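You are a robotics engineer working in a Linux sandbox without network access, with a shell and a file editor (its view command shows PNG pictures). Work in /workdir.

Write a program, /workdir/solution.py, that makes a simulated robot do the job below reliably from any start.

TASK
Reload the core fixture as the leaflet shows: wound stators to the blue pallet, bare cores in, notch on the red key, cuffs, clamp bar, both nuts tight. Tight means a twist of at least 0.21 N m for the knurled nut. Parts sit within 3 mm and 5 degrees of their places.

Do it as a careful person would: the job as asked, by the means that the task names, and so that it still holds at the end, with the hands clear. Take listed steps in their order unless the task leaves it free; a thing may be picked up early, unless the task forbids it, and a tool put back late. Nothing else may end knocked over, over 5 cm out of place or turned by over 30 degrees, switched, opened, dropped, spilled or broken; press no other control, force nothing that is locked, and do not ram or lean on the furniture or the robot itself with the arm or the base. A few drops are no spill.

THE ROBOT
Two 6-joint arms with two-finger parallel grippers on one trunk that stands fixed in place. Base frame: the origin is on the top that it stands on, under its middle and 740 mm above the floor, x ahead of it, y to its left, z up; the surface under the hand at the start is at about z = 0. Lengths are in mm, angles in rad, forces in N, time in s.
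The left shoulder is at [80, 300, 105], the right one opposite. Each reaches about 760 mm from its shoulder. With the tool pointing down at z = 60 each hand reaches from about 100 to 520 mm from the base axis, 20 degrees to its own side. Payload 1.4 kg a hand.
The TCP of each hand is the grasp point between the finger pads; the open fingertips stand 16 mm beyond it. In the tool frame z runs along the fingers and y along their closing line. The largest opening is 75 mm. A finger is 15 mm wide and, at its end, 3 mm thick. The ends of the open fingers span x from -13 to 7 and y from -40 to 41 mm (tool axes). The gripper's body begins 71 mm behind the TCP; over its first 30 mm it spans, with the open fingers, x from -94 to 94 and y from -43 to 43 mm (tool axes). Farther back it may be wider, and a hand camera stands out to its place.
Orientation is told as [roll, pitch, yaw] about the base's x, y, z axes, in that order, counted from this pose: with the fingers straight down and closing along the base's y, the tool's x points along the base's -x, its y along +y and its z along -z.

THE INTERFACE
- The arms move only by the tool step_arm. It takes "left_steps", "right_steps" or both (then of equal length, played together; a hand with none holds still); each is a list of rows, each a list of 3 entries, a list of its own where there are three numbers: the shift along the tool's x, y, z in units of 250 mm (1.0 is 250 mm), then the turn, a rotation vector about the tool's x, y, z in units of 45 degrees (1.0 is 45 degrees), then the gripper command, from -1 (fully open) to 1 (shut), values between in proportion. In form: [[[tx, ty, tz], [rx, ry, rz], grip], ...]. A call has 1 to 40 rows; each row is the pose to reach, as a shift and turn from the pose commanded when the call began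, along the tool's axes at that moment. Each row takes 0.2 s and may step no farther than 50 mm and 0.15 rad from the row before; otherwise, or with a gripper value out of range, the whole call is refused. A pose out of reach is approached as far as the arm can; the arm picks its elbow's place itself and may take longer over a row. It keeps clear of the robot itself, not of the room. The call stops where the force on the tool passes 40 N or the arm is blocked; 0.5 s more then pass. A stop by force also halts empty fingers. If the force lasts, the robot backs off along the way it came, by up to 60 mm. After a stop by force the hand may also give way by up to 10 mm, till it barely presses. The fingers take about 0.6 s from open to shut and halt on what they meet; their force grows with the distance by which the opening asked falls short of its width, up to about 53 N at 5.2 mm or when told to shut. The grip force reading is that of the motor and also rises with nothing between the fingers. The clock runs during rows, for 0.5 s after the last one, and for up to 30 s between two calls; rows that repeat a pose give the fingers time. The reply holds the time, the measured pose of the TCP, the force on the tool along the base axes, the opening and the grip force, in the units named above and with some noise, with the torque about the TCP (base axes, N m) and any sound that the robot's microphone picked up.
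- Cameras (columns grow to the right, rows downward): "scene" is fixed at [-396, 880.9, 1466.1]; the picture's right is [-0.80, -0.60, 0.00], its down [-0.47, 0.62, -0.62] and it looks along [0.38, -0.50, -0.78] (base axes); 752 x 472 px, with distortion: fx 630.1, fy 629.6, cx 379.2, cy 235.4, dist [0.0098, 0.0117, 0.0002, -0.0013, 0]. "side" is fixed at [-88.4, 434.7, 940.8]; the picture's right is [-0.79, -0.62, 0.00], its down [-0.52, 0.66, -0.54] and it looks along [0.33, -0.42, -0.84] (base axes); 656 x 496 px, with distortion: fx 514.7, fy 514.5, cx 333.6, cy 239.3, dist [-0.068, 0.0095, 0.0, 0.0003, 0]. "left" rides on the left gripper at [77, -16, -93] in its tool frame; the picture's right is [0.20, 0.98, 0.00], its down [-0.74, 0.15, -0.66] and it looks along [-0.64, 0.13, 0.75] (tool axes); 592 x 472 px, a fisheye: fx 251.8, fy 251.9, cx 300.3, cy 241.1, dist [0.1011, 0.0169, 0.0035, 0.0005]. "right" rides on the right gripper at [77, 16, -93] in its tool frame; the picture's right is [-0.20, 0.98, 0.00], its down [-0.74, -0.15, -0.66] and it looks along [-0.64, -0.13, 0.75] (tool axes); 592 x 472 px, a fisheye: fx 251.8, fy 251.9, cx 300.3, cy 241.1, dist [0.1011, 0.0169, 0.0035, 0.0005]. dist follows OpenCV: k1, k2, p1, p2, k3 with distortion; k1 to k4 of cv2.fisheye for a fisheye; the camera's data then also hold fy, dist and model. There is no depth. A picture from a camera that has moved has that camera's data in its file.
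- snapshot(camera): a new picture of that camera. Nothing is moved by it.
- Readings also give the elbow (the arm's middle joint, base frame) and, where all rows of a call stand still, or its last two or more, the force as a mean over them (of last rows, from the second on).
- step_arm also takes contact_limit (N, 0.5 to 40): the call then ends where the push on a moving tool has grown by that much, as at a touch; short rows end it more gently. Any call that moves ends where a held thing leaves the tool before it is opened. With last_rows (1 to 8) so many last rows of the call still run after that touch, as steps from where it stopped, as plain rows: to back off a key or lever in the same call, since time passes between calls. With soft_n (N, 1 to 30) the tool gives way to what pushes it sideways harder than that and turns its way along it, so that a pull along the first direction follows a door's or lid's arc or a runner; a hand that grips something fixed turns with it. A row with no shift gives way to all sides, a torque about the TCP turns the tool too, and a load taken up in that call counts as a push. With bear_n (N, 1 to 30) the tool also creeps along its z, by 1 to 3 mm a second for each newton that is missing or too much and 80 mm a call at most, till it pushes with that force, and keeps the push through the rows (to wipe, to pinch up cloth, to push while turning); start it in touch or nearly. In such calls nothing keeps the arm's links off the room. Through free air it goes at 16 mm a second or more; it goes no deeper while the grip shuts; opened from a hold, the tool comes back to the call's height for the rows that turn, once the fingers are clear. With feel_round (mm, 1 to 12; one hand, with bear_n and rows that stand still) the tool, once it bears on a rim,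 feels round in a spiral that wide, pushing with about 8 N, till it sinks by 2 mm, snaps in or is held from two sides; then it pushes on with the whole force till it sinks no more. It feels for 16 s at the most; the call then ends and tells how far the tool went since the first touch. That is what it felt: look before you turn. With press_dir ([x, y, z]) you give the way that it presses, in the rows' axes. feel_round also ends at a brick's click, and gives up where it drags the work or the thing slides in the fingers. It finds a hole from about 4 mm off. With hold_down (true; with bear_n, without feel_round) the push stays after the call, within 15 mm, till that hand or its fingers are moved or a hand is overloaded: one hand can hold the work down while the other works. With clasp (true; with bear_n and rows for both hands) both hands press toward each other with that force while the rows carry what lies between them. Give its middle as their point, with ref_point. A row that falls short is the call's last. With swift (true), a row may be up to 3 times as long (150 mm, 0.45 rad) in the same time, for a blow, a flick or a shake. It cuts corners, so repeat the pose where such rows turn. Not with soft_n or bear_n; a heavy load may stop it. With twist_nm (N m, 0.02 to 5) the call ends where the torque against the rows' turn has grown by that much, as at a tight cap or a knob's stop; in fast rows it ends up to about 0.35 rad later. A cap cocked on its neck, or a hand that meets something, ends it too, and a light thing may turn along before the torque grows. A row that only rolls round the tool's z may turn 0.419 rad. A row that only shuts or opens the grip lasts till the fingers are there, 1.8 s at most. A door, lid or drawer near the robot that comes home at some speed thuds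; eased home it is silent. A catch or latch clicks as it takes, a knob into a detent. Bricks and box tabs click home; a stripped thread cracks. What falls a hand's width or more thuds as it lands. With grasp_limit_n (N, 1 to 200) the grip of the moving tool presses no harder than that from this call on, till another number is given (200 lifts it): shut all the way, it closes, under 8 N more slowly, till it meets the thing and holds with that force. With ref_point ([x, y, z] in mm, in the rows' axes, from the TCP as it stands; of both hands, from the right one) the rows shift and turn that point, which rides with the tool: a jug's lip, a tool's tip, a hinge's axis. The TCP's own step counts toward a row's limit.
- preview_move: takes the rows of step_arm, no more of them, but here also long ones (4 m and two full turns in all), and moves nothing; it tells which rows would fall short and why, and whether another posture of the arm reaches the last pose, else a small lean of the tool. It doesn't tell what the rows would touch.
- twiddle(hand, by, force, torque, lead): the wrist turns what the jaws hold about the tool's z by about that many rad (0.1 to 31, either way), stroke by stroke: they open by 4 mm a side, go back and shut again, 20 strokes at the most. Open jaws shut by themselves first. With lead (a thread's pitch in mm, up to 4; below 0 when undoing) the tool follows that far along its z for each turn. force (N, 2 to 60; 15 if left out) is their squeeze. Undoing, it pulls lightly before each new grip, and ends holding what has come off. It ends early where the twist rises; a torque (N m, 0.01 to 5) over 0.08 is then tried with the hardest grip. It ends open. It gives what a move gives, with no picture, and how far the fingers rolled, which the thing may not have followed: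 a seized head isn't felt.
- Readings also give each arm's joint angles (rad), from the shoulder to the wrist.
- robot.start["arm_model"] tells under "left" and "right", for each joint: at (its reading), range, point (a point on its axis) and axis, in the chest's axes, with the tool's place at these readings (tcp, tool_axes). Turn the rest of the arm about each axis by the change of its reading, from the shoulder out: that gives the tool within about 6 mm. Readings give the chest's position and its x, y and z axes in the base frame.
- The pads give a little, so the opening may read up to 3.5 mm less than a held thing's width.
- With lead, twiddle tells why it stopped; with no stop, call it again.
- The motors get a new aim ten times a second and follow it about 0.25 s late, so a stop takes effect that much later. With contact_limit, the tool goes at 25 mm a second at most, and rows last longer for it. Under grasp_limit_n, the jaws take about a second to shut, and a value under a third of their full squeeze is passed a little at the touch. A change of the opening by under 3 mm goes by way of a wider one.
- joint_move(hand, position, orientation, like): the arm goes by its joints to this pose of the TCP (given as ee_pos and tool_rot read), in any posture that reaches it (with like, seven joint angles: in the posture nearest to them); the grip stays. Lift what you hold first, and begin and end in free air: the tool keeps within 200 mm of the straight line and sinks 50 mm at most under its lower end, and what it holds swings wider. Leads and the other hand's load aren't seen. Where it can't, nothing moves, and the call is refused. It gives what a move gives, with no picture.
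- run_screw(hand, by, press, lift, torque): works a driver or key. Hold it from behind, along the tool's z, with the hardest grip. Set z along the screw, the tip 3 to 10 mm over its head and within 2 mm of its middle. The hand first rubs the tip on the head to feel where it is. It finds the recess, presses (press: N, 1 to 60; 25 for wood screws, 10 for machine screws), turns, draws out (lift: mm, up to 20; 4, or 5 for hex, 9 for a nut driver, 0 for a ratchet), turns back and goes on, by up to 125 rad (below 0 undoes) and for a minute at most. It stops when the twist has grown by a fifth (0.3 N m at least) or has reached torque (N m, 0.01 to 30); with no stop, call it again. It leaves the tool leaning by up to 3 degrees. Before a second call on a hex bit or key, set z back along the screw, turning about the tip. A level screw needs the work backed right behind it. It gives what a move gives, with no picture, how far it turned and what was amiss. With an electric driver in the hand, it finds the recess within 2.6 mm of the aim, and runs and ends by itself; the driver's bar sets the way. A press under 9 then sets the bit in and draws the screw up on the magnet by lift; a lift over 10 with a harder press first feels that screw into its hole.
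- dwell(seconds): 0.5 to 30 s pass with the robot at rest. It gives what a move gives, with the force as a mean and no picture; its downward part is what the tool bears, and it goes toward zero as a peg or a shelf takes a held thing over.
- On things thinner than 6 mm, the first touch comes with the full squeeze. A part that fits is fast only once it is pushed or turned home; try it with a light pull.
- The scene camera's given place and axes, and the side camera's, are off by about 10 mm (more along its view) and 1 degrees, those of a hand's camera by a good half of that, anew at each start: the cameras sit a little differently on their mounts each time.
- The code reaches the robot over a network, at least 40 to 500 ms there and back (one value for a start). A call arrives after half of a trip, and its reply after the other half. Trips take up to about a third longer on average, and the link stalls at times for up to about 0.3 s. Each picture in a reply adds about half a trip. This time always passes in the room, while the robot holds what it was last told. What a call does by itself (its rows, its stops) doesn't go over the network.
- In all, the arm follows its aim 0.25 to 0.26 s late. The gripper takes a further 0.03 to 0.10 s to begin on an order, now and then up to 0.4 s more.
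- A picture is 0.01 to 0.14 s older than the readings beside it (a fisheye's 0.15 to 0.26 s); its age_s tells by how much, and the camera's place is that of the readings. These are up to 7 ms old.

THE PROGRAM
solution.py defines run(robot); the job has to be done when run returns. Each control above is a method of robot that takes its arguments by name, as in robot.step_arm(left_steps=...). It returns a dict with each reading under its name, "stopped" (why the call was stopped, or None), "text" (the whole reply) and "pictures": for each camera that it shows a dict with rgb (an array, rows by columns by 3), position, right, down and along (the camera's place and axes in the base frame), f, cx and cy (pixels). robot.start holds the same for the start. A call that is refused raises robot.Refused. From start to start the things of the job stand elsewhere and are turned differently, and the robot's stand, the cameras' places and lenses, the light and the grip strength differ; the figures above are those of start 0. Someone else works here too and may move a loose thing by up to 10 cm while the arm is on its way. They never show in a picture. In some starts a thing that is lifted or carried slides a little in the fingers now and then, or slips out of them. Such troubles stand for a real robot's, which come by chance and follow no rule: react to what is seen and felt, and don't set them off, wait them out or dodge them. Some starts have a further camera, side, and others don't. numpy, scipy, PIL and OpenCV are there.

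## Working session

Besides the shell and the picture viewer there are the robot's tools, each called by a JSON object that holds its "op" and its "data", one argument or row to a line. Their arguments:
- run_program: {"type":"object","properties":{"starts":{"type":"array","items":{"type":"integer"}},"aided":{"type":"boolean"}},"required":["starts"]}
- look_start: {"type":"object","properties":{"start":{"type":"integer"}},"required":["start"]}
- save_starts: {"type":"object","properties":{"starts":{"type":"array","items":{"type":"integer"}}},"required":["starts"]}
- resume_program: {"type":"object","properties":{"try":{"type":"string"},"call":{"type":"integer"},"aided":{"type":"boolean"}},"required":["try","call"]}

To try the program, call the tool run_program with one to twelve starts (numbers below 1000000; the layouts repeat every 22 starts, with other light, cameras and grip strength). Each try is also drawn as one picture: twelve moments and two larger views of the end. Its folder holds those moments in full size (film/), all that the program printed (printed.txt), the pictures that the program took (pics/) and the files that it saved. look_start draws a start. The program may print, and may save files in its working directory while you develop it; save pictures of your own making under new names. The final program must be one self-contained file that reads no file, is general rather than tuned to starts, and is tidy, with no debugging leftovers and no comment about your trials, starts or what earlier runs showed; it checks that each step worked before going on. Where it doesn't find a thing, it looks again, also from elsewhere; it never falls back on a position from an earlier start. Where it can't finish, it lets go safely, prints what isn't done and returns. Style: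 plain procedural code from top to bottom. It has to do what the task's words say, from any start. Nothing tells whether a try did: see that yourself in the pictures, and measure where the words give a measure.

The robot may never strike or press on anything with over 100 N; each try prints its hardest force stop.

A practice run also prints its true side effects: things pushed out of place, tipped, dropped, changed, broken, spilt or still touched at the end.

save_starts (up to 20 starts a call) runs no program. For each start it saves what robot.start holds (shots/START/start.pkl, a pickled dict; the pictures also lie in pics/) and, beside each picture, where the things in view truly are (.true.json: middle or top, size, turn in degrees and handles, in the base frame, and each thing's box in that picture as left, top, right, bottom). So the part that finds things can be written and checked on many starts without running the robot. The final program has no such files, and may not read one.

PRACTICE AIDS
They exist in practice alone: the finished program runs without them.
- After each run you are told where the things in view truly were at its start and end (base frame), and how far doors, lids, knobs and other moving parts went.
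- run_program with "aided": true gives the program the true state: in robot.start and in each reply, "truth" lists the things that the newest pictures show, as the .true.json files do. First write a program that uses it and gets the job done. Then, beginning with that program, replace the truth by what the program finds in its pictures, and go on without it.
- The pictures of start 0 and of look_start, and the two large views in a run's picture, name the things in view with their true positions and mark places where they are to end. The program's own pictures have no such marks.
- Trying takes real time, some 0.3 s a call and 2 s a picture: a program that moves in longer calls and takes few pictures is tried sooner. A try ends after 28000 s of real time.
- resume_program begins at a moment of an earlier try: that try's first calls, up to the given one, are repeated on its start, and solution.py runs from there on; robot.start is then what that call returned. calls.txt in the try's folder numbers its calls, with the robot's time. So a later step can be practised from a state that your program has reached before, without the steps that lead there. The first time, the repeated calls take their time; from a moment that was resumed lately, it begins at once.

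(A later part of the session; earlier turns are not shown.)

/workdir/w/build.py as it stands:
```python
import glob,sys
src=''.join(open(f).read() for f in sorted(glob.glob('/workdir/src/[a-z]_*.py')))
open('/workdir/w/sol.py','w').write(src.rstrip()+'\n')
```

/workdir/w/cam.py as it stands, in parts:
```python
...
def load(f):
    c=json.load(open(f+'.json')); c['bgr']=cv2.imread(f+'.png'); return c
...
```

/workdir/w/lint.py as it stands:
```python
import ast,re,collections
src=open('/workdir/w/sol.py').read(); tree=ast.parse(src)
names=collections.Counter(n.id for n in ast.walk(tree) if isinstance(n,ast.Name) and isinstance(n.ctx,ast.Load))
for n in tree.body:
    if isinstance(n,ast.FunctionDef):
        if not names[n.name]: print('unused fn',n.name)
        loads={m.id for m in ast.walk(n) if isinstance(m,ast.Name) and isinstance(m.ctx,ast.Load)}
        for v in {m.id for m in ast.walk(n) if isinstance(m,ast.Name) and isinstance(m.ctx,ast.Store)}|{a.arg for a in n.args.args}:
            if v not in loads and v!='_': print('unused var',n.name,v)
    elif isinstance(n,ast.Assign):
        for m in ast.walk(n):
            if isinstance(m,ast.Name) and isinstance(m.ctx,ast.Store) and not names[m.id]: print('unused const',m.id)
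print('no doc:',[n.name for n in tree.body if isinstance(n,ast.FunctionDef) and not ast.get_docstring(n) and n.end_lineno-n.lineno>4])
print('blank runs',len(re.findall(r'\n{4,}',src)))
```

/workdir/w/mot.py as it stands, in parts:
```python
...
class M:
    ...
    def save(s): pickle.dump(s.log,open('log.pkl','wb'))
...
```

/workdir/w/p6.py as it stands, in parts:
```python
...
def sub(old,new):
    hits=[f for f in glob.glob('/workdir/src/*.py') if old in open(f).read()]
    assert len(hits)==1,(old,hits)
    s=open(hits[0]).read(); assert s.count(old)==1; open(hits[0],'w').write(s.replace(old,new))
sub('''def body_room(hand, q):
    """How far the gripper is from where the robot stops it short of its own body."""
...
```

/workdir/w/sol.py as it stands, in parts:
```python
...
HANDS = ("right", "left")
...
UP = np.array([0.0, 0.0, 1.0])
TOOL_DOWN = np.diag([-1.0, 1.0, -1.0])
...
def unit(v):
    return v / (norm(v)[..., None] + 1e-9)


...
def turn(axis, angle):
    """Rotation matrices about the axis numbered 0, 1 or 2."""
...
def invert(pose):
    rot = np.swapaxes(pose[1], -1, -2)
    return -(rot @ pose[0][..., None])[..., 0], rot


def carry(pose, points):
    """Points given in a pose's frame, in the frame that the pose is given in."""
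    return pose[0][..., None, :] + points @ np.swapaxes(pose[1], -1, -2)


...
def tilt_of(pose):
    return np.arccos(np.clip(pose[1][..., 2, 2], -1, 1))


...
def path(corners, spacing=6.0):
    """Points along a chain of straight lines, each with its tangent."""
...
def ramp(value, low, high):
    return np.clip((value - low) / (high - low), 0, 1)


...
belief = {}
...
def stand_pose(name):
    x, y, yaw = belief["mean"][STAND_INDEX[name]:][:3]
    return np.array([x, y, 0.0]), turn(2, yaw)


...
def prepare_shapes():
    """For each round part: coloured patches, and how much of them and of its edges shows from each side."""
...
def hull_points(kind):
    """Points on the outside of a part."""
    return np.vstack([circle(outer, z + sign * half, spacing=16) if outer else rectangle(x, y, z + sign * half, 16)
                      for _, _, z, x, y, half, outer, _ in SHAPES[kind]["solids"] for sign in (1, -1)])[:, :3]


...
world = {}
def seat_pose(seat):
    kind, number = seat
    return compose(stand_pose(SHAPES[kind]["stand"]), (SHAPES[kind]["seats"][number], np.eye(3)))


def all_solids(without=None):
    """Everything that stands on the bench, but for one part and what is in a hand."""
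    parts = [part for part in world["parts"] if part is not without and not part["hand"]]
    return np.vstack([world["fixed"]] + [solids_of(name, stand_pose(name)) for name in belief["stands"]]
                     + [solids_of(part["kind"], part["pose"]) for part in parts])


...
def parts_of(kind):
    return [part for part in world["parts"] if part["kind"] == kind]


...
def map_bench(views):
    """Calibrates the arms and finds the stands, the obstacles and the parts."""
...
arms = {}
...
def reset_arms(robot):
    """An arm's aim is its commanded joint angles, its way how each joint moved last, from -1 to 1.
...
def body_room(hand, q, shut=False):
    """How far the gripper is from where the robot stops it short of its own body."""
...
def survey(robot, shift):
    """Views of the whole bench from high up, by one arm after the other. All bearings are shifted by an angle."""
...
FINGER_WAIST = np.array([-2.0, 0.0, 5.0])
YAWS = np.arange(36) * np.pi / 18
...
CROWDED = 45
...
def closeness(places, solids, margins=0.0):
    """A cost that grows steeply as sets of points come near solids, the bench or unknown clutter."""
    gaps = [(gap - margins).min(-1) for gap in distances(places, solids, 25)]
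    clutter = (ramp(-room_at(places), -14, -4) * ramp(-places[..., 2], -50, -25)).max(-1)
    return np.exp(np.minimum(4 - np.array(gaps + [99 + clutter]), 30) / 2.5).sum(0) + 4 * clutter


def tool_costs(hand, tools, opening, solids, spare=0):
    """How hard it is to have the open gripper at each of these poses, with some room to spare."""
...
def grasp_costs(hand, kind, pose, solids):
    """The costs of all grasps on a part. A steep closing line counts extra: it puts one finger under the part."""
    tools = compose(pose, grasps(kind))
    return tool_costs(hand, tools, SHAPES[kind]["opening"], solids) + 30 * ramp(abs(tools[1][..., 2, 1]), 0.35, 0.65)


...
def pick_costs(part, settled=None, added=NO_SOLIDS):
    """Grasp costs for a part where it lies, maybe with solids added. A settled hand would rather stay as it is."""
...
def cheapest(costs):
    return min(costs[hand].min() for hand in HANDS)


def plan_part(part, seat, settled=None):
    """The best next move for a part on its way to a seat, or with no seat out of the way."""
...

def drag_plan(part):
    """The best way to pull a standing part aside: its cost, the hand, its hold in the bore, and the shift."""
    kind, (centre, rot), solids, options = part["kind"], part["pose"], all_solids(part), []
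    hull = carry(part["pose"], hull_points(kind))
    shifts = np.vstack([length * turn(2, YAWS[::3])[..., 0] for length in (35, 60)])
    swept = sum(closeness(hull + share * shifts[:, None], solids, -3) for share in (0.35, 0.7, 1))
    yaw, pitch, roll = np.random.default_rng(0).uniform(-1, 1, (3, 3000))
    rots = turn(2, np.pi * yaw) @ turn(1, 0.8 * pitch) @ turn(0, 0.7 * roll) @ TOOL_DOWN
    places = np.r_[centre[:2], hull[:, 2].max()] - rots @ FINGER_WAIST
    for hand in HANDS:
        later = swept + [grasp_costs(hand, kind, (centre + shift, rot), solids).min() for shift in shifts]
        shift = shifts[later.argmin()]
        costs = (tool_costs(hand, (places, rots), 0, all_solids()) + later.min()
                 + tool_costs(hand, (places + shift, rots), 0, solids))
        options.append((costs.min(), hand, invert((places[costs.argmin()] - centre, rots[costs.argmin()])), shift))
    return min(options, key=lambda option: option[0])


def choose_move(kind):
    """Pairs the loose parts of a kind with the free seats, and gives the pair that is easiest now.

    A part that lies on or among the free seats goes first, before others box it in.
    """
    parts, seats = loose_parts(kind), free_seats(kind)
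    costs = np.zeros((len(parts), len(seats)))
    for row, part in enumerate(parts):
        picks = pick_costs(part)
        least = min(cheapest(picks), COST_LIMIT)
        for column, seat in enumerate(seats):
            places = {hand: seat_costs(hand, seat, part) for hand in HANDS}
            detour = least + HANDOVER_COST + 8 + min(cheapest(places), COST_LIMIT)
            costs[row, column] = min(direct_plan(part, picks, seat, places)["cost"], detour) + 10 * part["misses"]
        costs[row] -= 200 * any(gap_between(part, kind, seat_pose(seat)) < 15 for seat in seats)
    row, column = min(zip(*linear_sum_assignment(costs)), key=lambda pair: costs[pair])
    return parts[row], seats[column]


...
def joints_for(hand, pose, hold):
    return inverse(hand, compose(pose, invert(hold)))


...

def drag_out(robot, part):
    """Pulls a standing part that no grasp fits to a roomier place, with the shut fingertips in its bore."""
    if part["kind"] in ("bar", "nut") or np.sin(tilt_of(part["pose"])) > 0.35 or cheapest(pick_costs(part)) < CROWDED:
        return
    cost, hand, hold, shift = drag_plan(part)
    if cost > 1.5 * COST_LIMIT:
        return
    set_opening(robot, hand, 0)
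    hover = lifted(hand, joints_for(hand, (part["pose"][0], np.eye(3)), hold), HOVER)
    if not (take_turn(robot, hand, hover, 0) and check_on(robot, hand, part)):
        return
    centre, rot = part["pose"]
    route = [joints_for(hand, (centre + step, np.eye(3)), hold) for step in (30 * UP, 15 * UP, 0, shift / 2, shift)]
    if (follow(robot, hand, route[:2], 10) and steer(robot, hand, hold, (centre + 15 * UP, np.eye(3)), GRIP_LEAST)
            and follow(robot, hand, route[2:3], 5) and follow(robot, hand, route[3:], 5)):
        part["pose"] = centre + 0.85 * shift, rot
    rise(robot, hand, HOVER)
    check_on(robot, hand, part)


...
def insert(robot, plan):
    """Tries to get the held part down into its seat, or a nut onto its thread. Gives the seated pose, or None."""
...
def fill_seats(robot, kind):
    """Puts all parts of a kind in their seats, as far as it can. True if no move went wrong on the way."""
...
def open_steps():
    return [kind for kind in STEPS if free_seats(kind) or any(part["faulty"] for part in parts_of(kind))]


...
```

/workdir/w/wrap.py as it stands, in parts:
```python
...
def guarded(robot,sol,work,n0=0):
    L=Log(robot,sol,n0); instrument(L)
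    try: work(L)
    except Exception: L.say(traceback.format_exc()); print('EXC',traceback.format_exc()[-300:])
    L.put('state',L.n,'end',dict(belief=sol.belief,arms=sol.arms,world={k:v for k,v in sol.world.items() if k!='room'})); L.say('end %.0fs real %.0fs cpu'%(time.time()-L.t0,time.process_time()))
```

View /workdir/w/a.png

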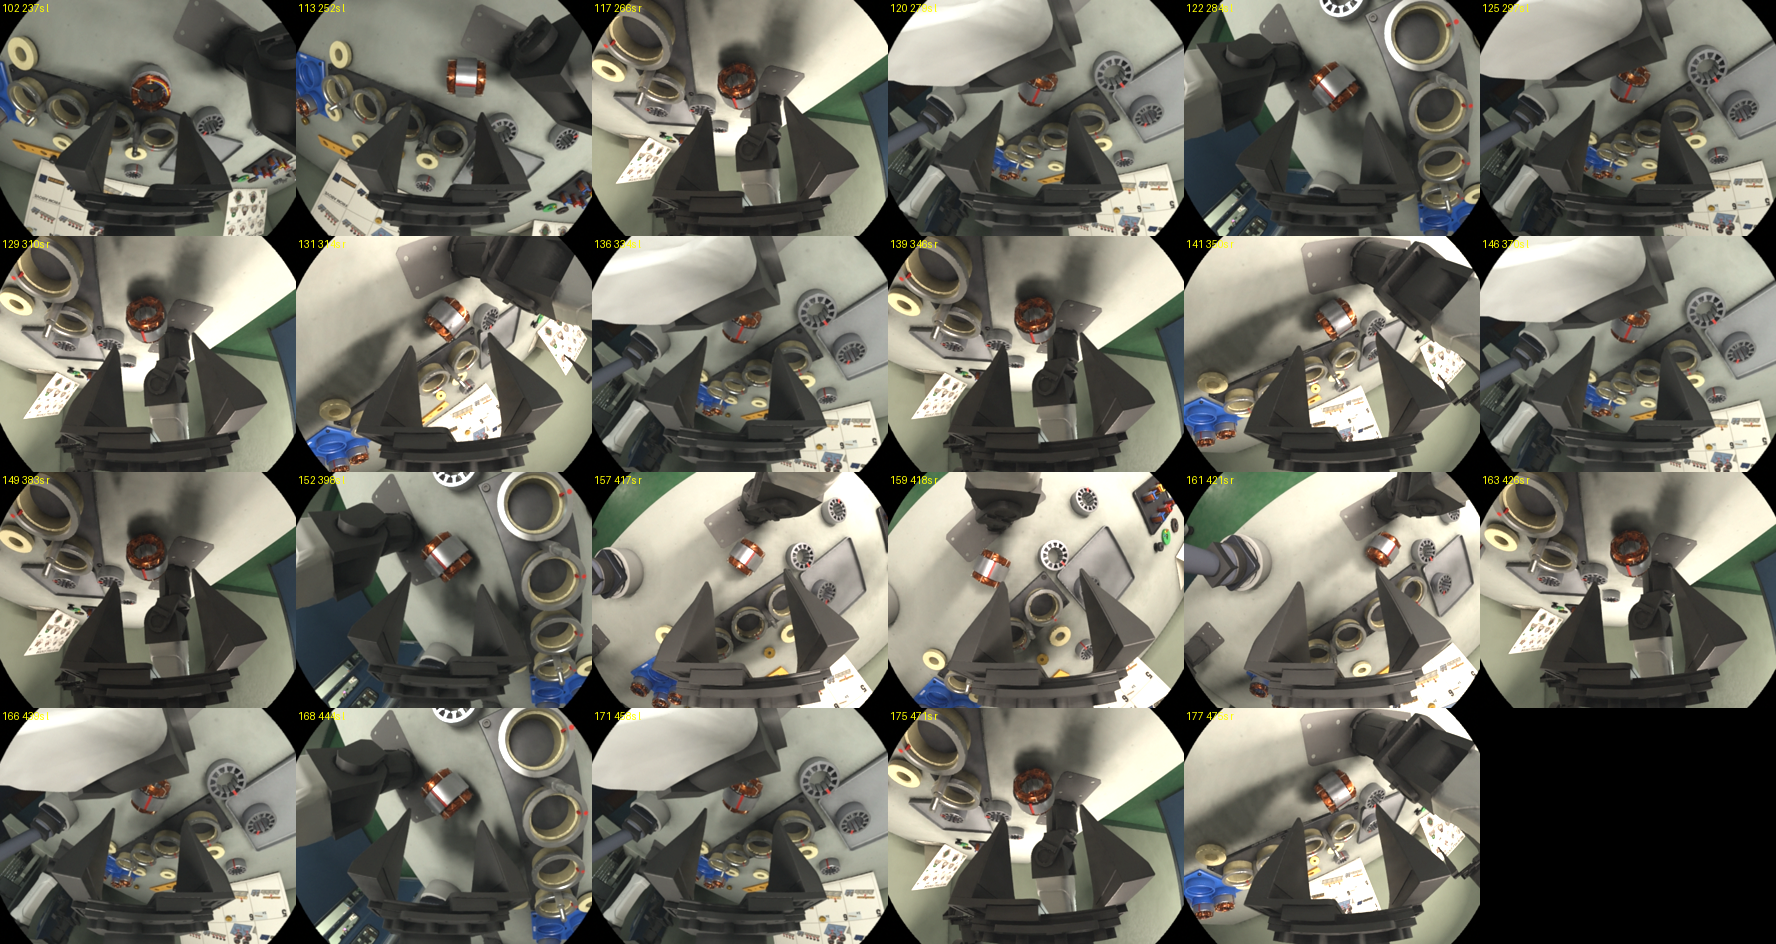

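View /workdir/w/b.png

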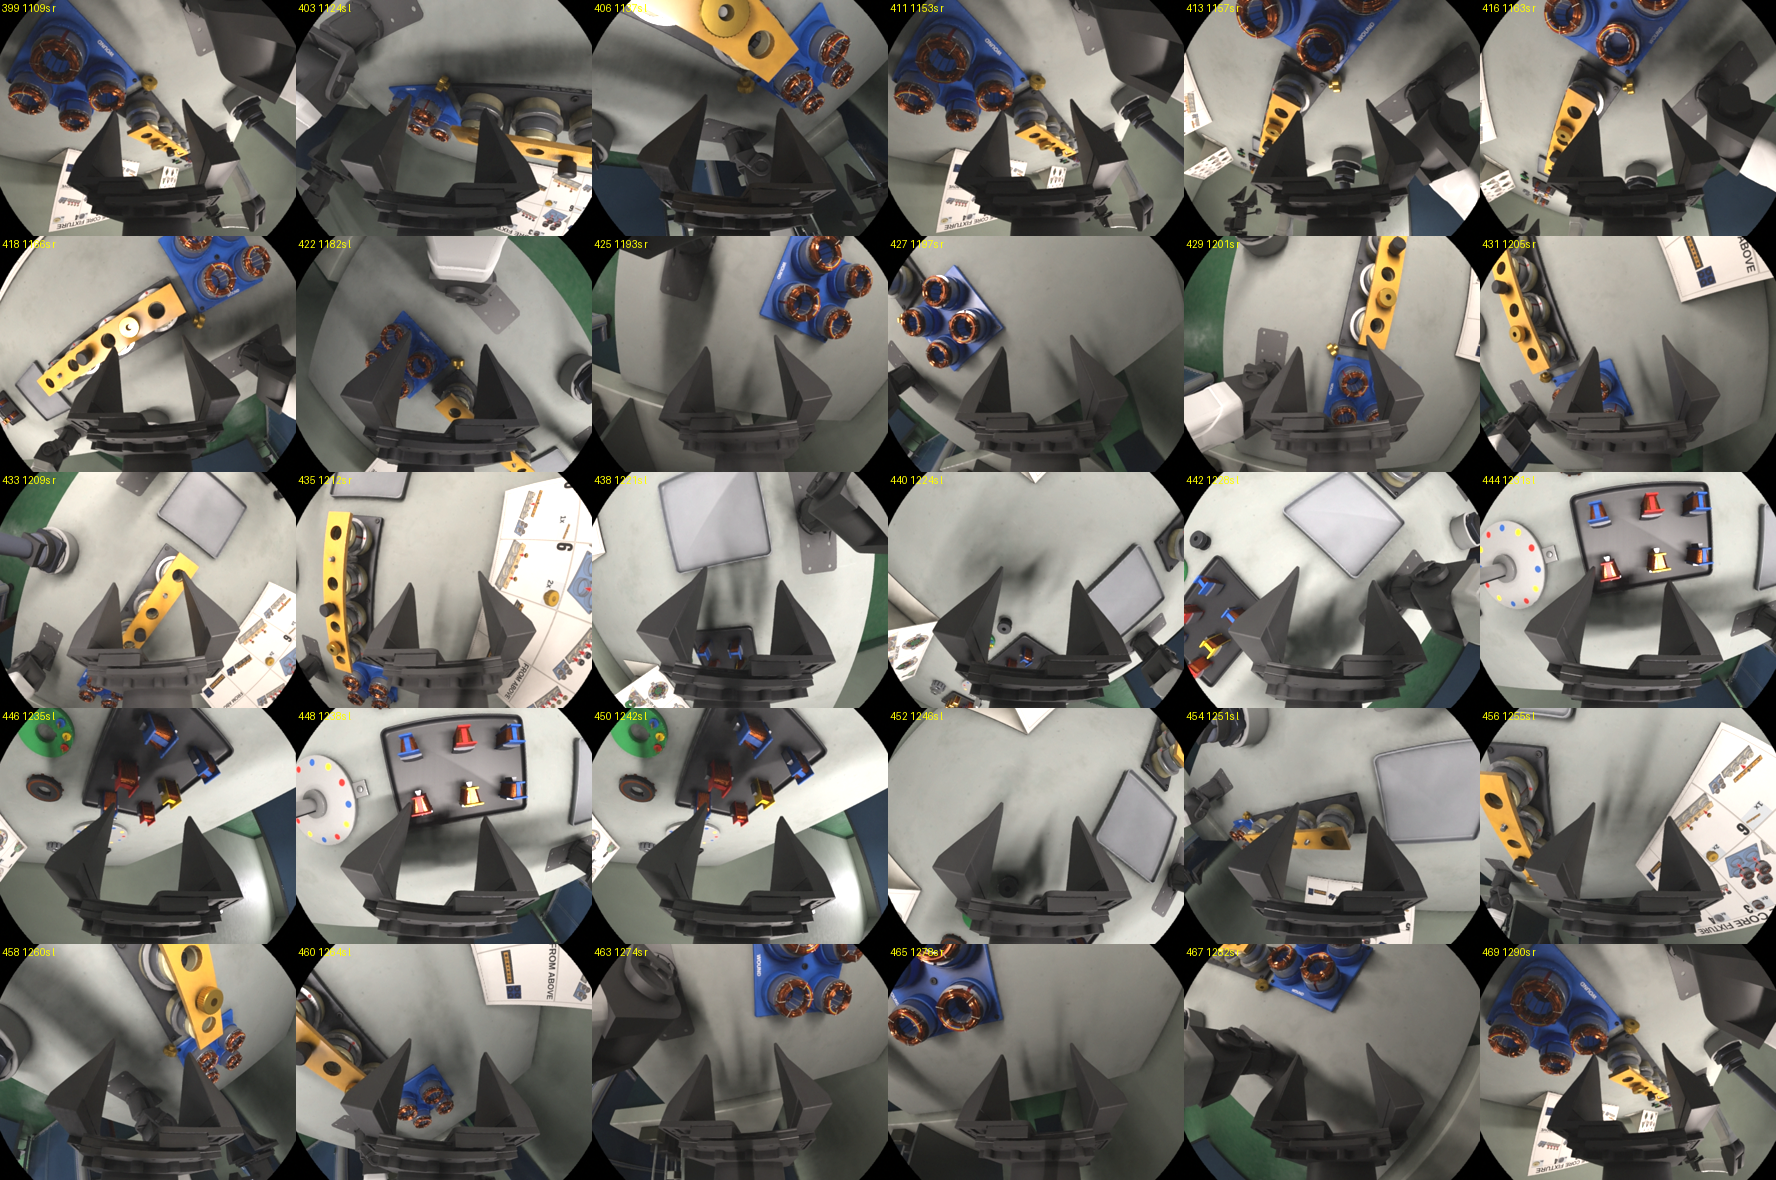

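```bash
cd /workdir/w; sed -n '/^def grasps/,/^def tool_costs/p;/^def grasp_costs/,/^def viewpoint/p;/^def pick_costs/,/^def easiest_goal/p;/^def seat_pose/,/^def distances/p' sol.py; grep -n "^SHAPES" -A28 sol.py | cut -c1-150 | head -50; sed -n '100,114p' ../runs/048_start448/calls.txt | tr '\n' ';'
cat > t110.py <<'E'
import pickle,time,numpy as np,sol as S
np.set_printoptions(precision=2,suppress=True)
S.prepare_shapes(); b,w=pickle.load(open('st437.pkl','rb')); S.belief.update(b); S.world.update(w)
for h in S.HANDS: S.arms[h]=dict(way=np.zeros(6),opening=75,part=None,hold=None,adrift=False,blocked=[],joints=S.PARKED,aim=S.PARKED,width=75)
print({k:np.shape(v) for k,v in b.items()}); print(w['left'],w['right']); print(S.stand_pose('fixture') if 0 else '')
E
python t110.py | cut -c1-300; sed -n '/^def stand_pose/,/^def mount_pose/p;/^def reset_belief/,/^def arm_numbers/p' sol.py
```

```text
def seat_pose(seat):
    kind, number = seat
    return compose(stand_pose(SHAPES[kind]["stand"]), (SHAPES[kind]["seats"][number], np.eye(3)))


def all_solids(without=None):
    """Everything that stands on the bench, but for one part and what is in a hand."""
    parts = [part for part in world["parts"] if part is not without and not part["hand"]]
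    return np.vstack([world["fixed"]] + [solids_of(name, stand_pose(name)) for name in belief["stands"]]
                     + [solids_of(part["kind"], part["pose"]) for part in parts])


def distances(points, solids, reach=1e9):
def grasps(kind):
    """The tool's poses in a part's frame, by yaw about the part's axis and pitch about the closing line."""
    grip, middle = SHAPES[kind]["grip"], SHAPES[kind]["solids"][0][2]
    rot = turn(2, YAWS)[:, None] @ turn(1, PITCHES) @ TOOL_DOWN
    return np.interp(abs(PITCHES), (1.1, 2.1), (grip, 2 * middle - grip))[:, None] * UP - rot @ PAD, rot


def closeness(places, solids, margins=0.0):
    """A cost that grows steeply as sets of points come near solids, the bench or unknown clutter."""
    gaps = [(gap - margins).min(-1) for gap in distances(places, solids, 25)]
    clutter = (ramp(-room_at(places), -14, -4) * ramp(-places[..., 2], -50, -25)).max(-1)
    return np.exp(np.minimum(4 - np.array(gaps + [99 + clutter]), 30) / 2.5).sum(0) + 4 * clutter


def tool_costs(hand, tools, opening, solids, spare=0):
def grasp_costs(hand, kind, pose, solids):
    """The costs of all grasps on a part. A steep closing line counts extra: it puts one finger under the part."""
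    tools = compose(pose, grasps(kind))
    return tool_costs(hand, tools, SHAPES[kind]["opening"], solids) + 30 * ramp(abs(tools[1][..., 2, 1]), 0.35, 0.65)


def viewpoint(target, sight, distance):
def pick_costs(part, settled=None, added=NO_SOLIDS):
    """Grasp costs for a part where it lies, maybe with solids added. A settled hand would rather stay as it is."""
    kind, solids = part["kind"], np.vstack([all_solids(part), added])
    swept = closeness(carry(part["pose"], hull_points(kind))[None] + 25 * UP, solids, -6)[0]
    costs = {hand: grasp_costs(hand, kind, unsunk(kind, part["pose"]), solids) + min(swept, 30) for hand in HANDS}
    if settled:
        likeness = (compose(part["pose"], grasps(kind))[1] * tool_pose(settled)[1]).sum((-1, -2))
        costs[settled] = costs[settled] - 5 * ramp(likeness, 2.5, 3)
    return costs


def cheapest(costs):
    return min(costs[hand].min() for hand in HANDS)


def plan_part(part, seat, settled=None):
    """The best next move for a part on its way to a seat, or with no seat out of the way."""
    picks = pick_costs(part, settled)
    if not seat:
        return indirect_plan(part, picks, part["pose"][0], None)
    places = {hand: seat_costs(hand, seat, part) for hand in HANDS}
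    best = direct_plan(part, picks, seat, places)
    if part["kind"] == "nut" and tilt_of(part["pose"]) > 0.15:
        best["cost"] += 30
    if best["cost"] > HANDOVER_COST + 8 + cheapest(picks):
        onward = {hand: places[hand].min(0) for hand in HANDS}
        best = min(best, indirect_plan(part, picks, seat_pose(seat)[0], onward), key=lambda plan: plan["cost"])
    return best


def easiest_goal(hand, poses, extra=0):
168:SHAPES = {
169-    "fixture": dict(
170-        edges=np.vstack([circle(r, z, y=y) for _, y, _ in NESTS for r, z in ((35.75, 37.6), (25.6, 10), (25.6, 28.9))]
171-                        + [rectangle(45, 174.7, 10)]),
172-        probes=np.vstack([circle(35.75, 37.6, y=y, spacing=16) for _, y, _ in NESTS] + [rectangle(45, 174.7, 10, 45)]),
173-        solids=[box(45, 175, 0, 10)]
174-        + [tube(*size, y=y) for _, y, _ in NESTS for size in ((32, 10, 30, 25.6), (35.75, 30, 38, 28.5))]
175-        + [tube(*size, y=y) for _, y, _ in STUDS for size in ((6, 10, 60), (4, 60, 82))]),
176-    "pallet": dict(
177-        edges=np.vstack([circle(r, z, x, y, 5) for x, y, _ in POCKETS
178-                         for r, z in ((31.85, 27.4), (26.3, 19.6), (25.8, 7.7))] + [rectangle(80.1, 80.1, 5.8)]),
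179-        probes=np.vstack([circle(31.85, 27.4, x, y, 16) for x, y, _ in POCKETS] + [rectangle(80.1, 80.1, 5.8, 16)]),
180-        solids=[box(80, 80, 0, 8)]
181-        + [tube(*size, x, y) for x, y, _ in POCKETS for size in ((32, 8, 20, 26), (32, 20, 28, 29))]),
182-    "leaflet": dict(
183-        probes=path([(0, 210, 200), (0, 210, 0), (0, -210, 0), (0, -210, 200)], 14),
184-        solids=[box(65, 212, 0, 300, x=63)]),
185-    "tray": dict(
186-        probes=rectangle(84, 84, 7, 12),
187-        solids=[box(87.5, 87.5, 0, 4.5)] + [solid for side in (-85.5, 85.5)
188-                                            for solid in (box(2, 87.5, 0, 14, x=side), box(87.5, 2, 0, 14, y=side))]),
189-    "bar": dict(
190-        edges=np.vstack([circle(11.5, 8, y=y) for _, y, _ in NESTS] + [circle(4.5, 8, y=y) for _, y, _ in STUDS]
191-                        + [rectangle(22, 160, 8, 4), circle(9.5, 32)]),
192-        probes=np.vstack([circle(11.5, 8, y=y, spacing=9) for _, y, _ in NESTS] + [rectangle(22, 160, 8, 20)]),
193-        solids=[box(22, 160, 0, 8), tube(9.5, 8, 32)], colour="brass", level=8, rest=0),
194-    "stator": dict(
195-        rings=[(28, 12.5), (28, -12.5), (14.2, -12.5)], walls=[(28, -12.5, 12.5)],
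196-        solids=[tube(28, -12.5, 12.5, 14.2), tube(24.5, 12.5, 23.5, 15.5), tube(24.5, -24, -12.5, 15.5)],
100 233.1 s step_arm;101 236.9 s step_arm;102 236.9 s snapshot;103 238.5 s step_arm;104 240.5 s step_arm;105 241.4 s step_arm;106 243.0 s step_arm;107 245.0 s step_arm;108 246.2 s step_arm;109 248.1 s step_arm;110 250.1 s step_arm;111 251.0 s joint_move;112 252.4 s step_arm;113 252.4 s snapshot;114 256.5 s step_arm;{'mean': (66,), 'cov': (66, 66), 'joints': (), 'stands': (2,)}
[-0.03  0.01] [0.   0.03]

def reset_belief():
    """The belief before any view. Both feet share the error of the trunk's stand."""
    arm_mean = np.r_[np.zeros(6), [-0.0012] * 6, np.zeros(16), -0.018, 0]
    arm_spread = np.r_[[0.035] * 6, [0.0012] * 6, [PASSING_ERROR] * 6, [0.7] * 3, [0.0025] * 3,
                       2, 3, 2, 0.004, 0.004, 0]
    shared = np.zeros((66, 6))
    for hand in HANDS:
        shared[ARM_INDEX[hand] + FOOT:][:6] = lever(foot_point(hand))
    belief["mean"] = np.r_[arm_mean, arm_mean, 245, -40, 0, 280, -330, 0]
    belief["cov"] = (np.diag(np.r_[arm_spread, arm_spread, 25, 130, 0.07, 100, 200, 0.3]**2 + 1e-10)
                     + shared * np.array([0, 0, 3, 0.006, 0.009, 0])**2 @ shared.T)
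    belief["joints"] = {hand: np.zeros(6) for hand in HANDS}
    belief["stands"] = ["fixture"]


def arm_numbers(hand, first):
def stand_pose(name):
    x, y, yaw = belief["mean"][STAND_INDEX[name]:][:3]
    return np.array([x, y, 0.0]), turn(2, yaw)


def mount_pose(hand):
```

```bash
cd /workdir/w; sed -n '197,222p' sol.py | cut -c1-170; cat > t110.py <<'E'
import pickle,time,numpy as np,sol as S
np.set_printoptions(precision=2,suppress=True)
S.prepare_shapes(); b,w=pickle.load(open('st437.pkl','rb')); S.belief.update(b); S.world.update(w)
for h in S.HANDS: S.arms[h]=dict(way=np.zeros(6),opening=75,part=None,hold=None,adrift=False,blocked=[],joints=S.PARKED,aim=S.PARKED,width=75)
base=dict(w['parts'][0],seat=None); mean0=b['mean'].copy()
def seated(k,n): return [dict(base,kind=k,pose=S.seat_pose((k,i)),seat=(k,i)) for i in range(n)]
def case(name,yaw=0,xy=None):
    S.belief['mean']=mean0.copy()
    if name==448:
        p=dict(base,kind='stator',pose=(np.r_[xy or (120,227),28.],S.turn(2,yaw)@S.turn(1,np.pi/2)))
        S.world['parts']=seated('stator',3)+[p,dict(base,kind='core',pose=(np.array([177,326,12.5]),np.eye(3))),dict(base,kind='cuff',pose=(np.array([155,-13,8.5]),np.eye(3)))]; return p,('stator',3)
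    S.belief['mean'][60:]=[233,-30,0,268,-305,0]
    p=dict(base,kind='nut',pose=(np.r_[xy or (180,-214),14.],S.turn(2,yaw)@S.turn(1,np.pi/2)))
    S.world['parts']=seated('stator',4)+seated('core',4)+seated('cuff',4)+seated('bar',1)+seated('nut',1)+[p]; return p,('nut',1)
if __name__=='__main__':
  print(mean0[60:])
  for name in (448,446):
    for yaw in np.radians([0,45,90,110,135,225,290,315]):
        p,seat=case(name,yaw); c=S.pick_costs(p); print(name,round(np.degrees(yaw)),{h:round(c[h].min()) if np.isfinite(c[h].min()) else None for h in c},'plan %.0f'%S.plan_part(p,seat)['cost'])
E
python t110.py; python - <<'E'
from PIL import Image
import glob
def pic(run,call):
    calls=[l.split() for l in open(f'/workdir/runs/{run}/calls.txt') if l[0].isdigit()]
    snaps=[int(c[0]) for c in calls if c[3]=='snapshot']
    fs=sorted(glob.glob(f'/workdir/runs/{run}/pics/*.png'),key=lambda f:int(f.split('/')[-1].split('_')[0]))
    return Image.open(fs[snaps.index(call)]).convert('RGB')
im=Image.new('RGB',(592*3,472))
for i,(r,c) in enumerate((('048_start448',159),('048_start446',413),('048_start446',429))): im.paste(pic(r,c),(592*i,0))
im.save('a.png')
E
```

```text
        painted=slice(1, 3), colour="copper", level=38, rest=24, tilts=(0, np.pi / 2)),
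    "core": dict(
        rings=[(28, 12.5), (24, 12.5), (14.2, 12.5), (28, -12.5)], walls=[(28, -12.5, 12.5)],
        solids=[tube(28, -12.5, 12.5, 14.2)],
        painted=slice(0), colour=None, level=26, rest=12.5, tilts=(0, np.pi / 2)),
    "cuff": dict(
        rings=[(25.8, 8), (11.5, 7.5), (26, -1.5), (11.5, -8.5), (13.8, -8.5)], walls=[(26, -1.5, 8)],
        solids=[tube(26, -1.5, 8.5, 11.5), tube(13.8, -8.5, -1.5, 11.5)],
        painted=slice(1), colour="cream", level=16, rest=8.5, tilts=(0, np.pi / 2, np.pi)),
    "nut": dict(
        rings=[(13.1, 9), (4.1, 9), (13.6, -1.7), (8, -9), (4.1, -9)], walls=[(13.8, -1.7, 8.5)],
        solids=[tube(13.8, -1.7, 9, 4), tube(8, -9, -1.7, 4)],
        painted=slice(2), colour="brass", level=16, rest=9, tilts=(0, 0.86, np.pi / 2, np.pi)),
}

# For each kind of part: the height of the grip on it, its width there, the fingers' opening for it,
# its weight, in how many of 36 turns it looks alike, how deep it enters its seat, and its seats.
for name, row in {"stator": (5, 56, 70, 2.5, 36, 9, "pallet", POCKETS + 34.2 * UP),
                  "core": (5, 56, 70, 2.5, 1, 7, "fixture", NESTS + 42.3 * UP),
                  "cuff": (6.5, 52, 66, 0.2, 36, 6, "fixture", NESTS + 56.8 * UP),
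                  "bar": (20, 22, 42, 2.0, 2, 16, "fixture", np.array([66 * UP])),
                  "nut": (6, 28, 44, 0.4, 36, 8, "fixture", STUDS + 83 * UP)}.items():
    SHAPES[name].update(zip(("grip", "width", "opening", "weight", "alike", "entry", "stand", "seats"), row))

# How each kind is worked into its seat: the radius of the circles, the lean, the swing about the vertical,
# the height over its seat that it is told to reach, and the height under which it counts as in.
[ 227.68  118.63   -0.02  258.8  -158.12   -0.01]
448 0 {'right': 77, 'left': 8} plan 29
448 45 {'right': 76, 'left': 53} plan 75
448 90 {'right': 79, 'left': 78} plan 119
448 110 {'right': 79, 'left': 66} plan 109
448 135 {'right': 76, 'left': 13} plan 55
448 225 {'right': 76, 'left': 50} plan 83
448 290 {'right': 79, 'left': 67} plan 80
448 315 {'right': 76, 'left': 11} plan 32
446 0 {'right': 13, 'left': 50} plan 57
446 45 {'right': 253, 'left': 61} plan 104
446 90 {'right': 8, 'left': 75} plan 52
446 110 {'right': 6, 'left': 21} plan 32
446 135 {'right': 6, 'left': 21} plan 39
446 225 {'right': 216, 'left': 176} plan 219
446 290 {'right': 5, 'left': 17} plan 48
446 315 {'right': 6, 'left': 22} plan 49
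```

View /workdir/w/a.png

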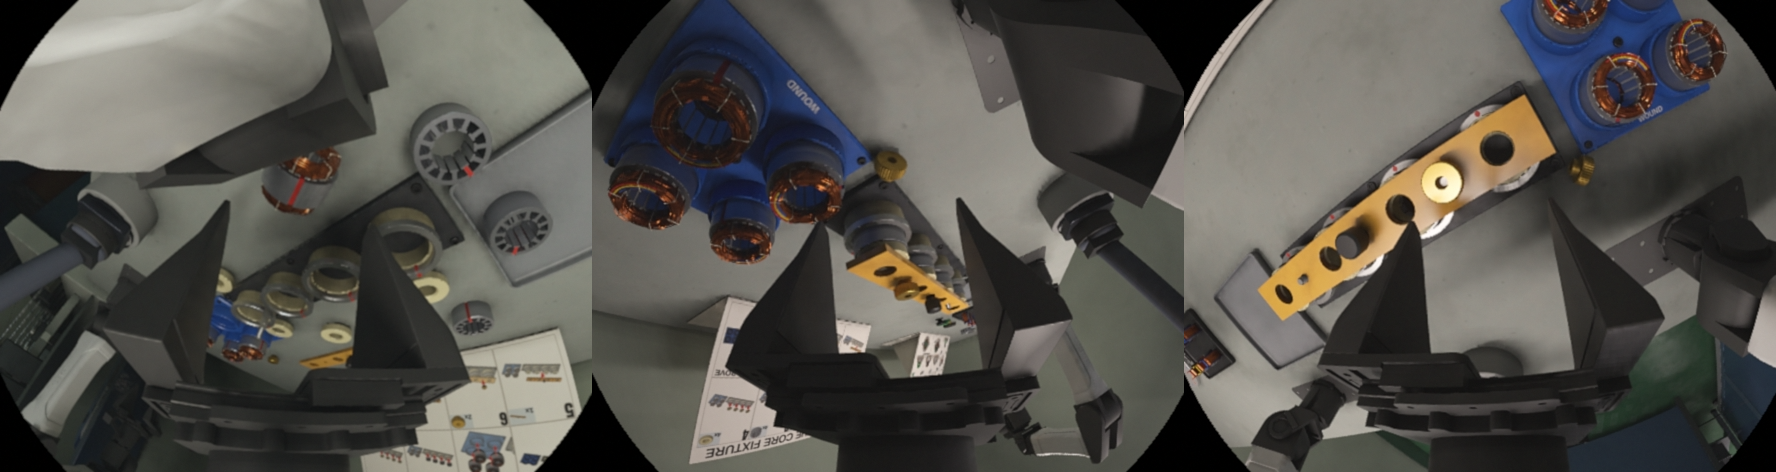

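```bash
cd /workdir/w; cat > p8.py <<'E'
exec(open('p6.py').read().split("sub('''def body_room")[0])
s=open('sol.py').read(); old=s[s.index('def drag_plan'):s.index('def choose_move')]
sub(old,'''def shove_plan(part):
    """The best way to shove a part aside, in its bore or from behind: the cost, the hand, its hold, and the shift."""
    kind, (centre, rot), solids, options = part["kind"], part["pose"], all_solids(part), []
    hull = carry(part["pose"], hull_points(kind))
    shifts = np.vstack([length * turn(2, YAWS[::3])[..., 0] for length in (35, 60)])
    later = (sum(closeness(hull + share * shifts[:, None], solids, -3) for share in (0.35, 0.7, 1))
             + 30 * ramp(-(centre + shifts)[:, 0], -130, -70)
             + [min(grasp_costs(hand, kind, (centre + shift, rot), solids).min() for hand in HANDS) for shift in shifts])
    yaw, pitch, roll = np.random.default_rng(0).uniform(-1, 1, (3, 2000))
    rots = turn(2, np.pi * yaw) @ turn(1, 0.8 * pitch) @ turn(0, 0.7 * roll) @ TOOL_DOWN
    for best in later.argsort()[:8]:
        way = unit(shifts[best])
        behind = centre - way * (((centre - hull) @ way).max() + 12) + max(0, 18 - centre[2]) * UP
        for spot, extra in ((np.r_[centre[:2], hull[:, 2].max()], 0), (behind, 10)):
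            places = spot - rots @ FINGER_WAIST
            for hand in HANDS:
                costs = tool_costs(hand, (places, rots), 0, all_solids())
                few = costs.argsort()[:200]
                costs = costs[few] + tool_costs(hand, (places[few] + shifts[best], rots[few]), 0, solids)
                hold = invert((places[few[costs.argmin()]] - centre, rots[few[costs.argmin()]]))
                options.append((costs.min() + later[best] + extra, hand, hold, shifts[best]))
    return min(options, key=lambda option: option[0])


''')
sub('''def drag_out(robot, part):
    """Pulls a standing part that no grasp fits to a roomier place, with the shut fingertips in its bore."""
    if part["kind"] in ("bar", "nut") or np.sin(tilt_of(part["pose"])) > 0.35 or cheapest(pick_costs(part)) < CROWDED:
        return
    cost, hand, hold, shift = drag_plan(part)
''','''def shove(robot, part):
    """Shoves a part that no grasp fits to a roomier place, with the shut fingertips."""
    if part["kind"] == "bar" or cheapest(pick_costs(part)) < CROWDED:
        return
    cost, hand, hold, shift = shove_plan(part)
''')
sub("drag_out(robot, part)\n","shove(robot, part)\n")
E
python p8.py; python build.py; python lint.py | grep -v "const _"
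cat > t111.py <<'E'
from t110 import *
def show(tag,p):
    t=time.time(); c,h,hold,sh=S.shove_plan(p); q=S.joints_for(h,(p['pose'][0],np.eye(3)),hold); tool=S.invert(hold)
    print(tag,'pick %.0f'%S.cheapest(S.pick_costs(p)),'shove %.0f'%c,h,sh.round(),'at',(tool[0]+tool[1]@S.FINGER_WAIST).round(),'z',tool[1][:,2],'guard %.0f'%S.body_room(h,q,True),'%.1fs'%(time.time()-t),flush=True)
S.world['parts']=list(w['parts']); show(437,[p for p in S.parts_of('core') if not p['seat']][0])
for name,yaws in ((448,(70,100,280)),(446,(45,65,225))):
    for yaw in yaws: show((name,yaw),case(name,np.radians(yaw))[0])
E
python t111.py
```

```text
unused fn run
no doc: []
blank runs 0
437 pick 98 shove 58 left [30. 52.  0.] at [ 0. -0. 13.] z [-0.22 -0.44 -0.87] guard 6 4.3s
(448, 70) pick 78 shove 46 left [ -0. -60.   0.] at [ 0. 42.  0.] z [-0.51  0.13 -0.85] guard 13 5.6s
(448, 100) pick 79 shove 50 left [ 17. -30.   0.] at [ 0.  0. 28.] z [-0.14  0.07 -0.99] guard 16 5.5s
(448, 280) pick 79 shove 50 left [ 17. -30.   0.] at [ 0.  0. 28.] z [-0.14  0.07 -0.99] guard 16 5.4s
(446, 45) pick 61 shove 23 right [-30.  52.   0.] at [-0.  0. 14.] z [ 0.19  0.16 -0.97] guard 18 8.2s
(446, 65) pick 94 shove 22 right [-30.  52.   0.] at [ 0.  0. 14.] z [ 0.19  0.28 -0.94] guard 17 8.1s
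(446, 225) pick 176 shove 26 left [-30.  52.   0.] at [ 0. -0. 14.] z [ 0.03 -0.24 -0.97] guard 18 7.8s
```

```bash
cd /workdir/w; cat > p9.py <<'E'
exec(open('p6.py').read().split("sub('''def body_room")[0])
sub('''    for best in later.argsort()[:8]:
''','''    bores = [(np.r_[centre[:2], hull[:, 2].max()], 0)] if kind != "nut" and abs(rot[2, 2]) > 0.94 else []
    for best in later.argsort()[:10]:
''')
sub('''((np.r_[centre[:2], hull[:, 2].max()], 0), (behind, 10)):''','''bores + [(behind, 10)]:''')
sub('''             + [min(grasp_costs(hand, kind, (centre + shift, rot), solids).min() for hand in HANDS) for shift in shifts])
''','''             + [cheapest({hand: grasp_costs(hand, kind, (centre + shift, rot), solids) for hand in HANDS})
                for shift in shifts])
''')
E
python p9.py; python build.py; python lint.py | grep -v "const _"; python t111.py
cat > h448.py <<'E'
import os, sys, pickle
os.environ['OPENBLAS_NUM_THREADS']='1'
sys.path.insert(0,'/workdir/w')
import numpy as np, sol as S, wrap
def run(robot):
    def work(L):
        d=S.shove_plan
        def dp(p):
            r=d(p); t=S.invert(r[2]); L.say('SHOVE',r[0],r[1],r[3],p['pose'][0],'at',t[0]+t[1]@S.FINGER_WAIST,t[1][:,2]*10); return r
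        S.shove_plan=dp
        L.cap=113+120
        S.prepare_shapes(); S.reset_arms(L)
        S.map_bench(S.survey(L,0)); pickle.dump((S.belief,S.world),open('/workdir/w/st448.pkl','wb'))
        r=S.fill_seats(L,'stator'); L.say('fill',r,S.open_steps())
    wrap.guarded(robot,S,work,113)
E
```

```text
unused fn run
no doc: []
blank runs 0
437 pick 98 shove 58 left [30. 52.  0.] at [ 0. -0. 13.] z [-0.22 -0.44 -0.87] guard 6 4.3s
(448, 70) pick 78 shove 46 left [ -0. -60.   0.] at [ 0. 42.  0.] z [-0.51  0.13 -0.85] guard 13 3.9s
(448, 100) pick 79 shove 50 left [ -0. -35.   0.] at [ 0. 39. -0.] z [-0.61  0.04 -0.79] guard 14 3.4s
(448, 280) pick 79 shove 51 left [ -0. -35.   0.] at [ 0. 40. -0.] z [-0.61  0.04 -0.79] guard 14 3.5s
(446, 45) pick 61 shove 31 right [-30.  52.   0.] at [ 13. -22.   4.] z [ 0.01 -0.08 -1.  ] guard 38 4.7s
(446, 65) pick 94 shove 32 right [-30.  52.   0.] at [ 12. -21.   4.] z [ 0.06 -0.01 -1.  ] guard 46 5.0s
(446, 225) pick 176 shove 30 right [-52.  30.   0.] at [ 22. -13.   4.] z [ 0.1   0.05 -0.99] guard 65 5.3s
```

```bash
cd /workdir; cp w/h448.py solution.py
```

```text
(no output)
```

{"op": "resume_program", "data": {
  "try": "048_start448",
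  "call": 113,
  "aided": true
}}

```text
start 448: the program ran to its end; ended at 535 s after 120 calls; force stops 0; side effects: none; picture: runs/049_start448/film.png
truly, at the start (base frame, mm): small wound stator middle [160.0, 197.0, 25.0], turned -109.0 degrees; small bare core middle [435.0, 249.0, 13.0], turned 84.0 degrees; nylon cuff middle [335.0, 227.0, 9.0], turned -83.0 degrees; small wound stator middle [245.0, 162.0, 43.0], turned -90.0 degrees; small bare core middle [291.0, 344.0, 17.0], turned -121.0 degrees; nylon cuff middle [171.0, -13.0, 9.0], turned 110.0 degrees; small wound stator middle [323.0, 163.0, 34.0], turned 51.0 degrees; small bare core middle [189.0, 326.0, 13.0], turned -84.0 degrees; nylon cuff middle [377.0, 45.0, 9.0], turned -107.0 degrees; small wound stator middle [315.0, -44.0, 42.0], turned -28.0 degrees; small bare core middle [145.0, 459.0, 13.0], turned 47.0 degrees; nylon cuff middle [320.0, -44.0, 9.0], turned -79.0 degrees; clamp bar middle [475.0, 2.0, 16.0], turned -83.0 degrees; knurled nut middle [358.0, 155.0, 12.0], turned -82.0 degrees; knurled nut middle [432.0, -210.0, 9.0], turned -74.0 degrees; grey core tray middle [305.0, 396.0, 7.0], turned -87.0 degrees
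truly, at the end (base frame, mm): small wound stator middle [127.0, 191.0, 28.0], turned 136.0 degrees; small bare core middle [435.0, 249.0, 13.0], turned 84.0 degrees; nylon cuff middle [335.0, 227.0, 9.0], turned -83.0 degrees; small wound stator middle [319.0, -116.0, 35.0], turned -20.0 degrees; small bare core middle [291.0, 344.0, 17.0], turned -121.0 degrees; nylon cuff middle [171.0, -13.0, 9.0], turned 110.0 degrees; small wound stator middle [241.0, -194.0, 35.0], turned 150.0 degrees; small bare core middle [189.0, 326.0, 13.0], turned -84.0 degrees; nylon cuff middle [377.0, 45.0, 9.0], turned -107.0 degrees; small wound stator middle [319.0, -194.0, 35.0], turned 81.0 degrees; small bare core middle [145.0, 459.0, 13.0], turned 47.0 degrees; nylon cuff middle [320.0, -44.0, 9.0], turned -79.0 degrees; clamp bar middle [475.0, 2.0, 16.0], turned -83.0 degrees; knurled nut middle [355.0, 158.0, 12.0], turned -79.0 degrees; knurled nut middle [432.0, -210.0, 9.0], turned -74.0 degrees; grey core tray middle [305.0, 396.0, 7.0], turned -87.0 degrees
EXC  31, in g
    r=f(*a,**k)
  File "/workdir/w/sol.py", line 1278, in command
    reply = robot.step_arm(**{hand + "_steps": steps})
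  File "/workdir/w/wrap.py", line 12, in call
    if s.n>=s.cap: raise RuntimeError('call cap')
                   ^^^^^^^^^^^^^^^^^^^^^^^^^^^^^^
RuntimeError: call cap
```

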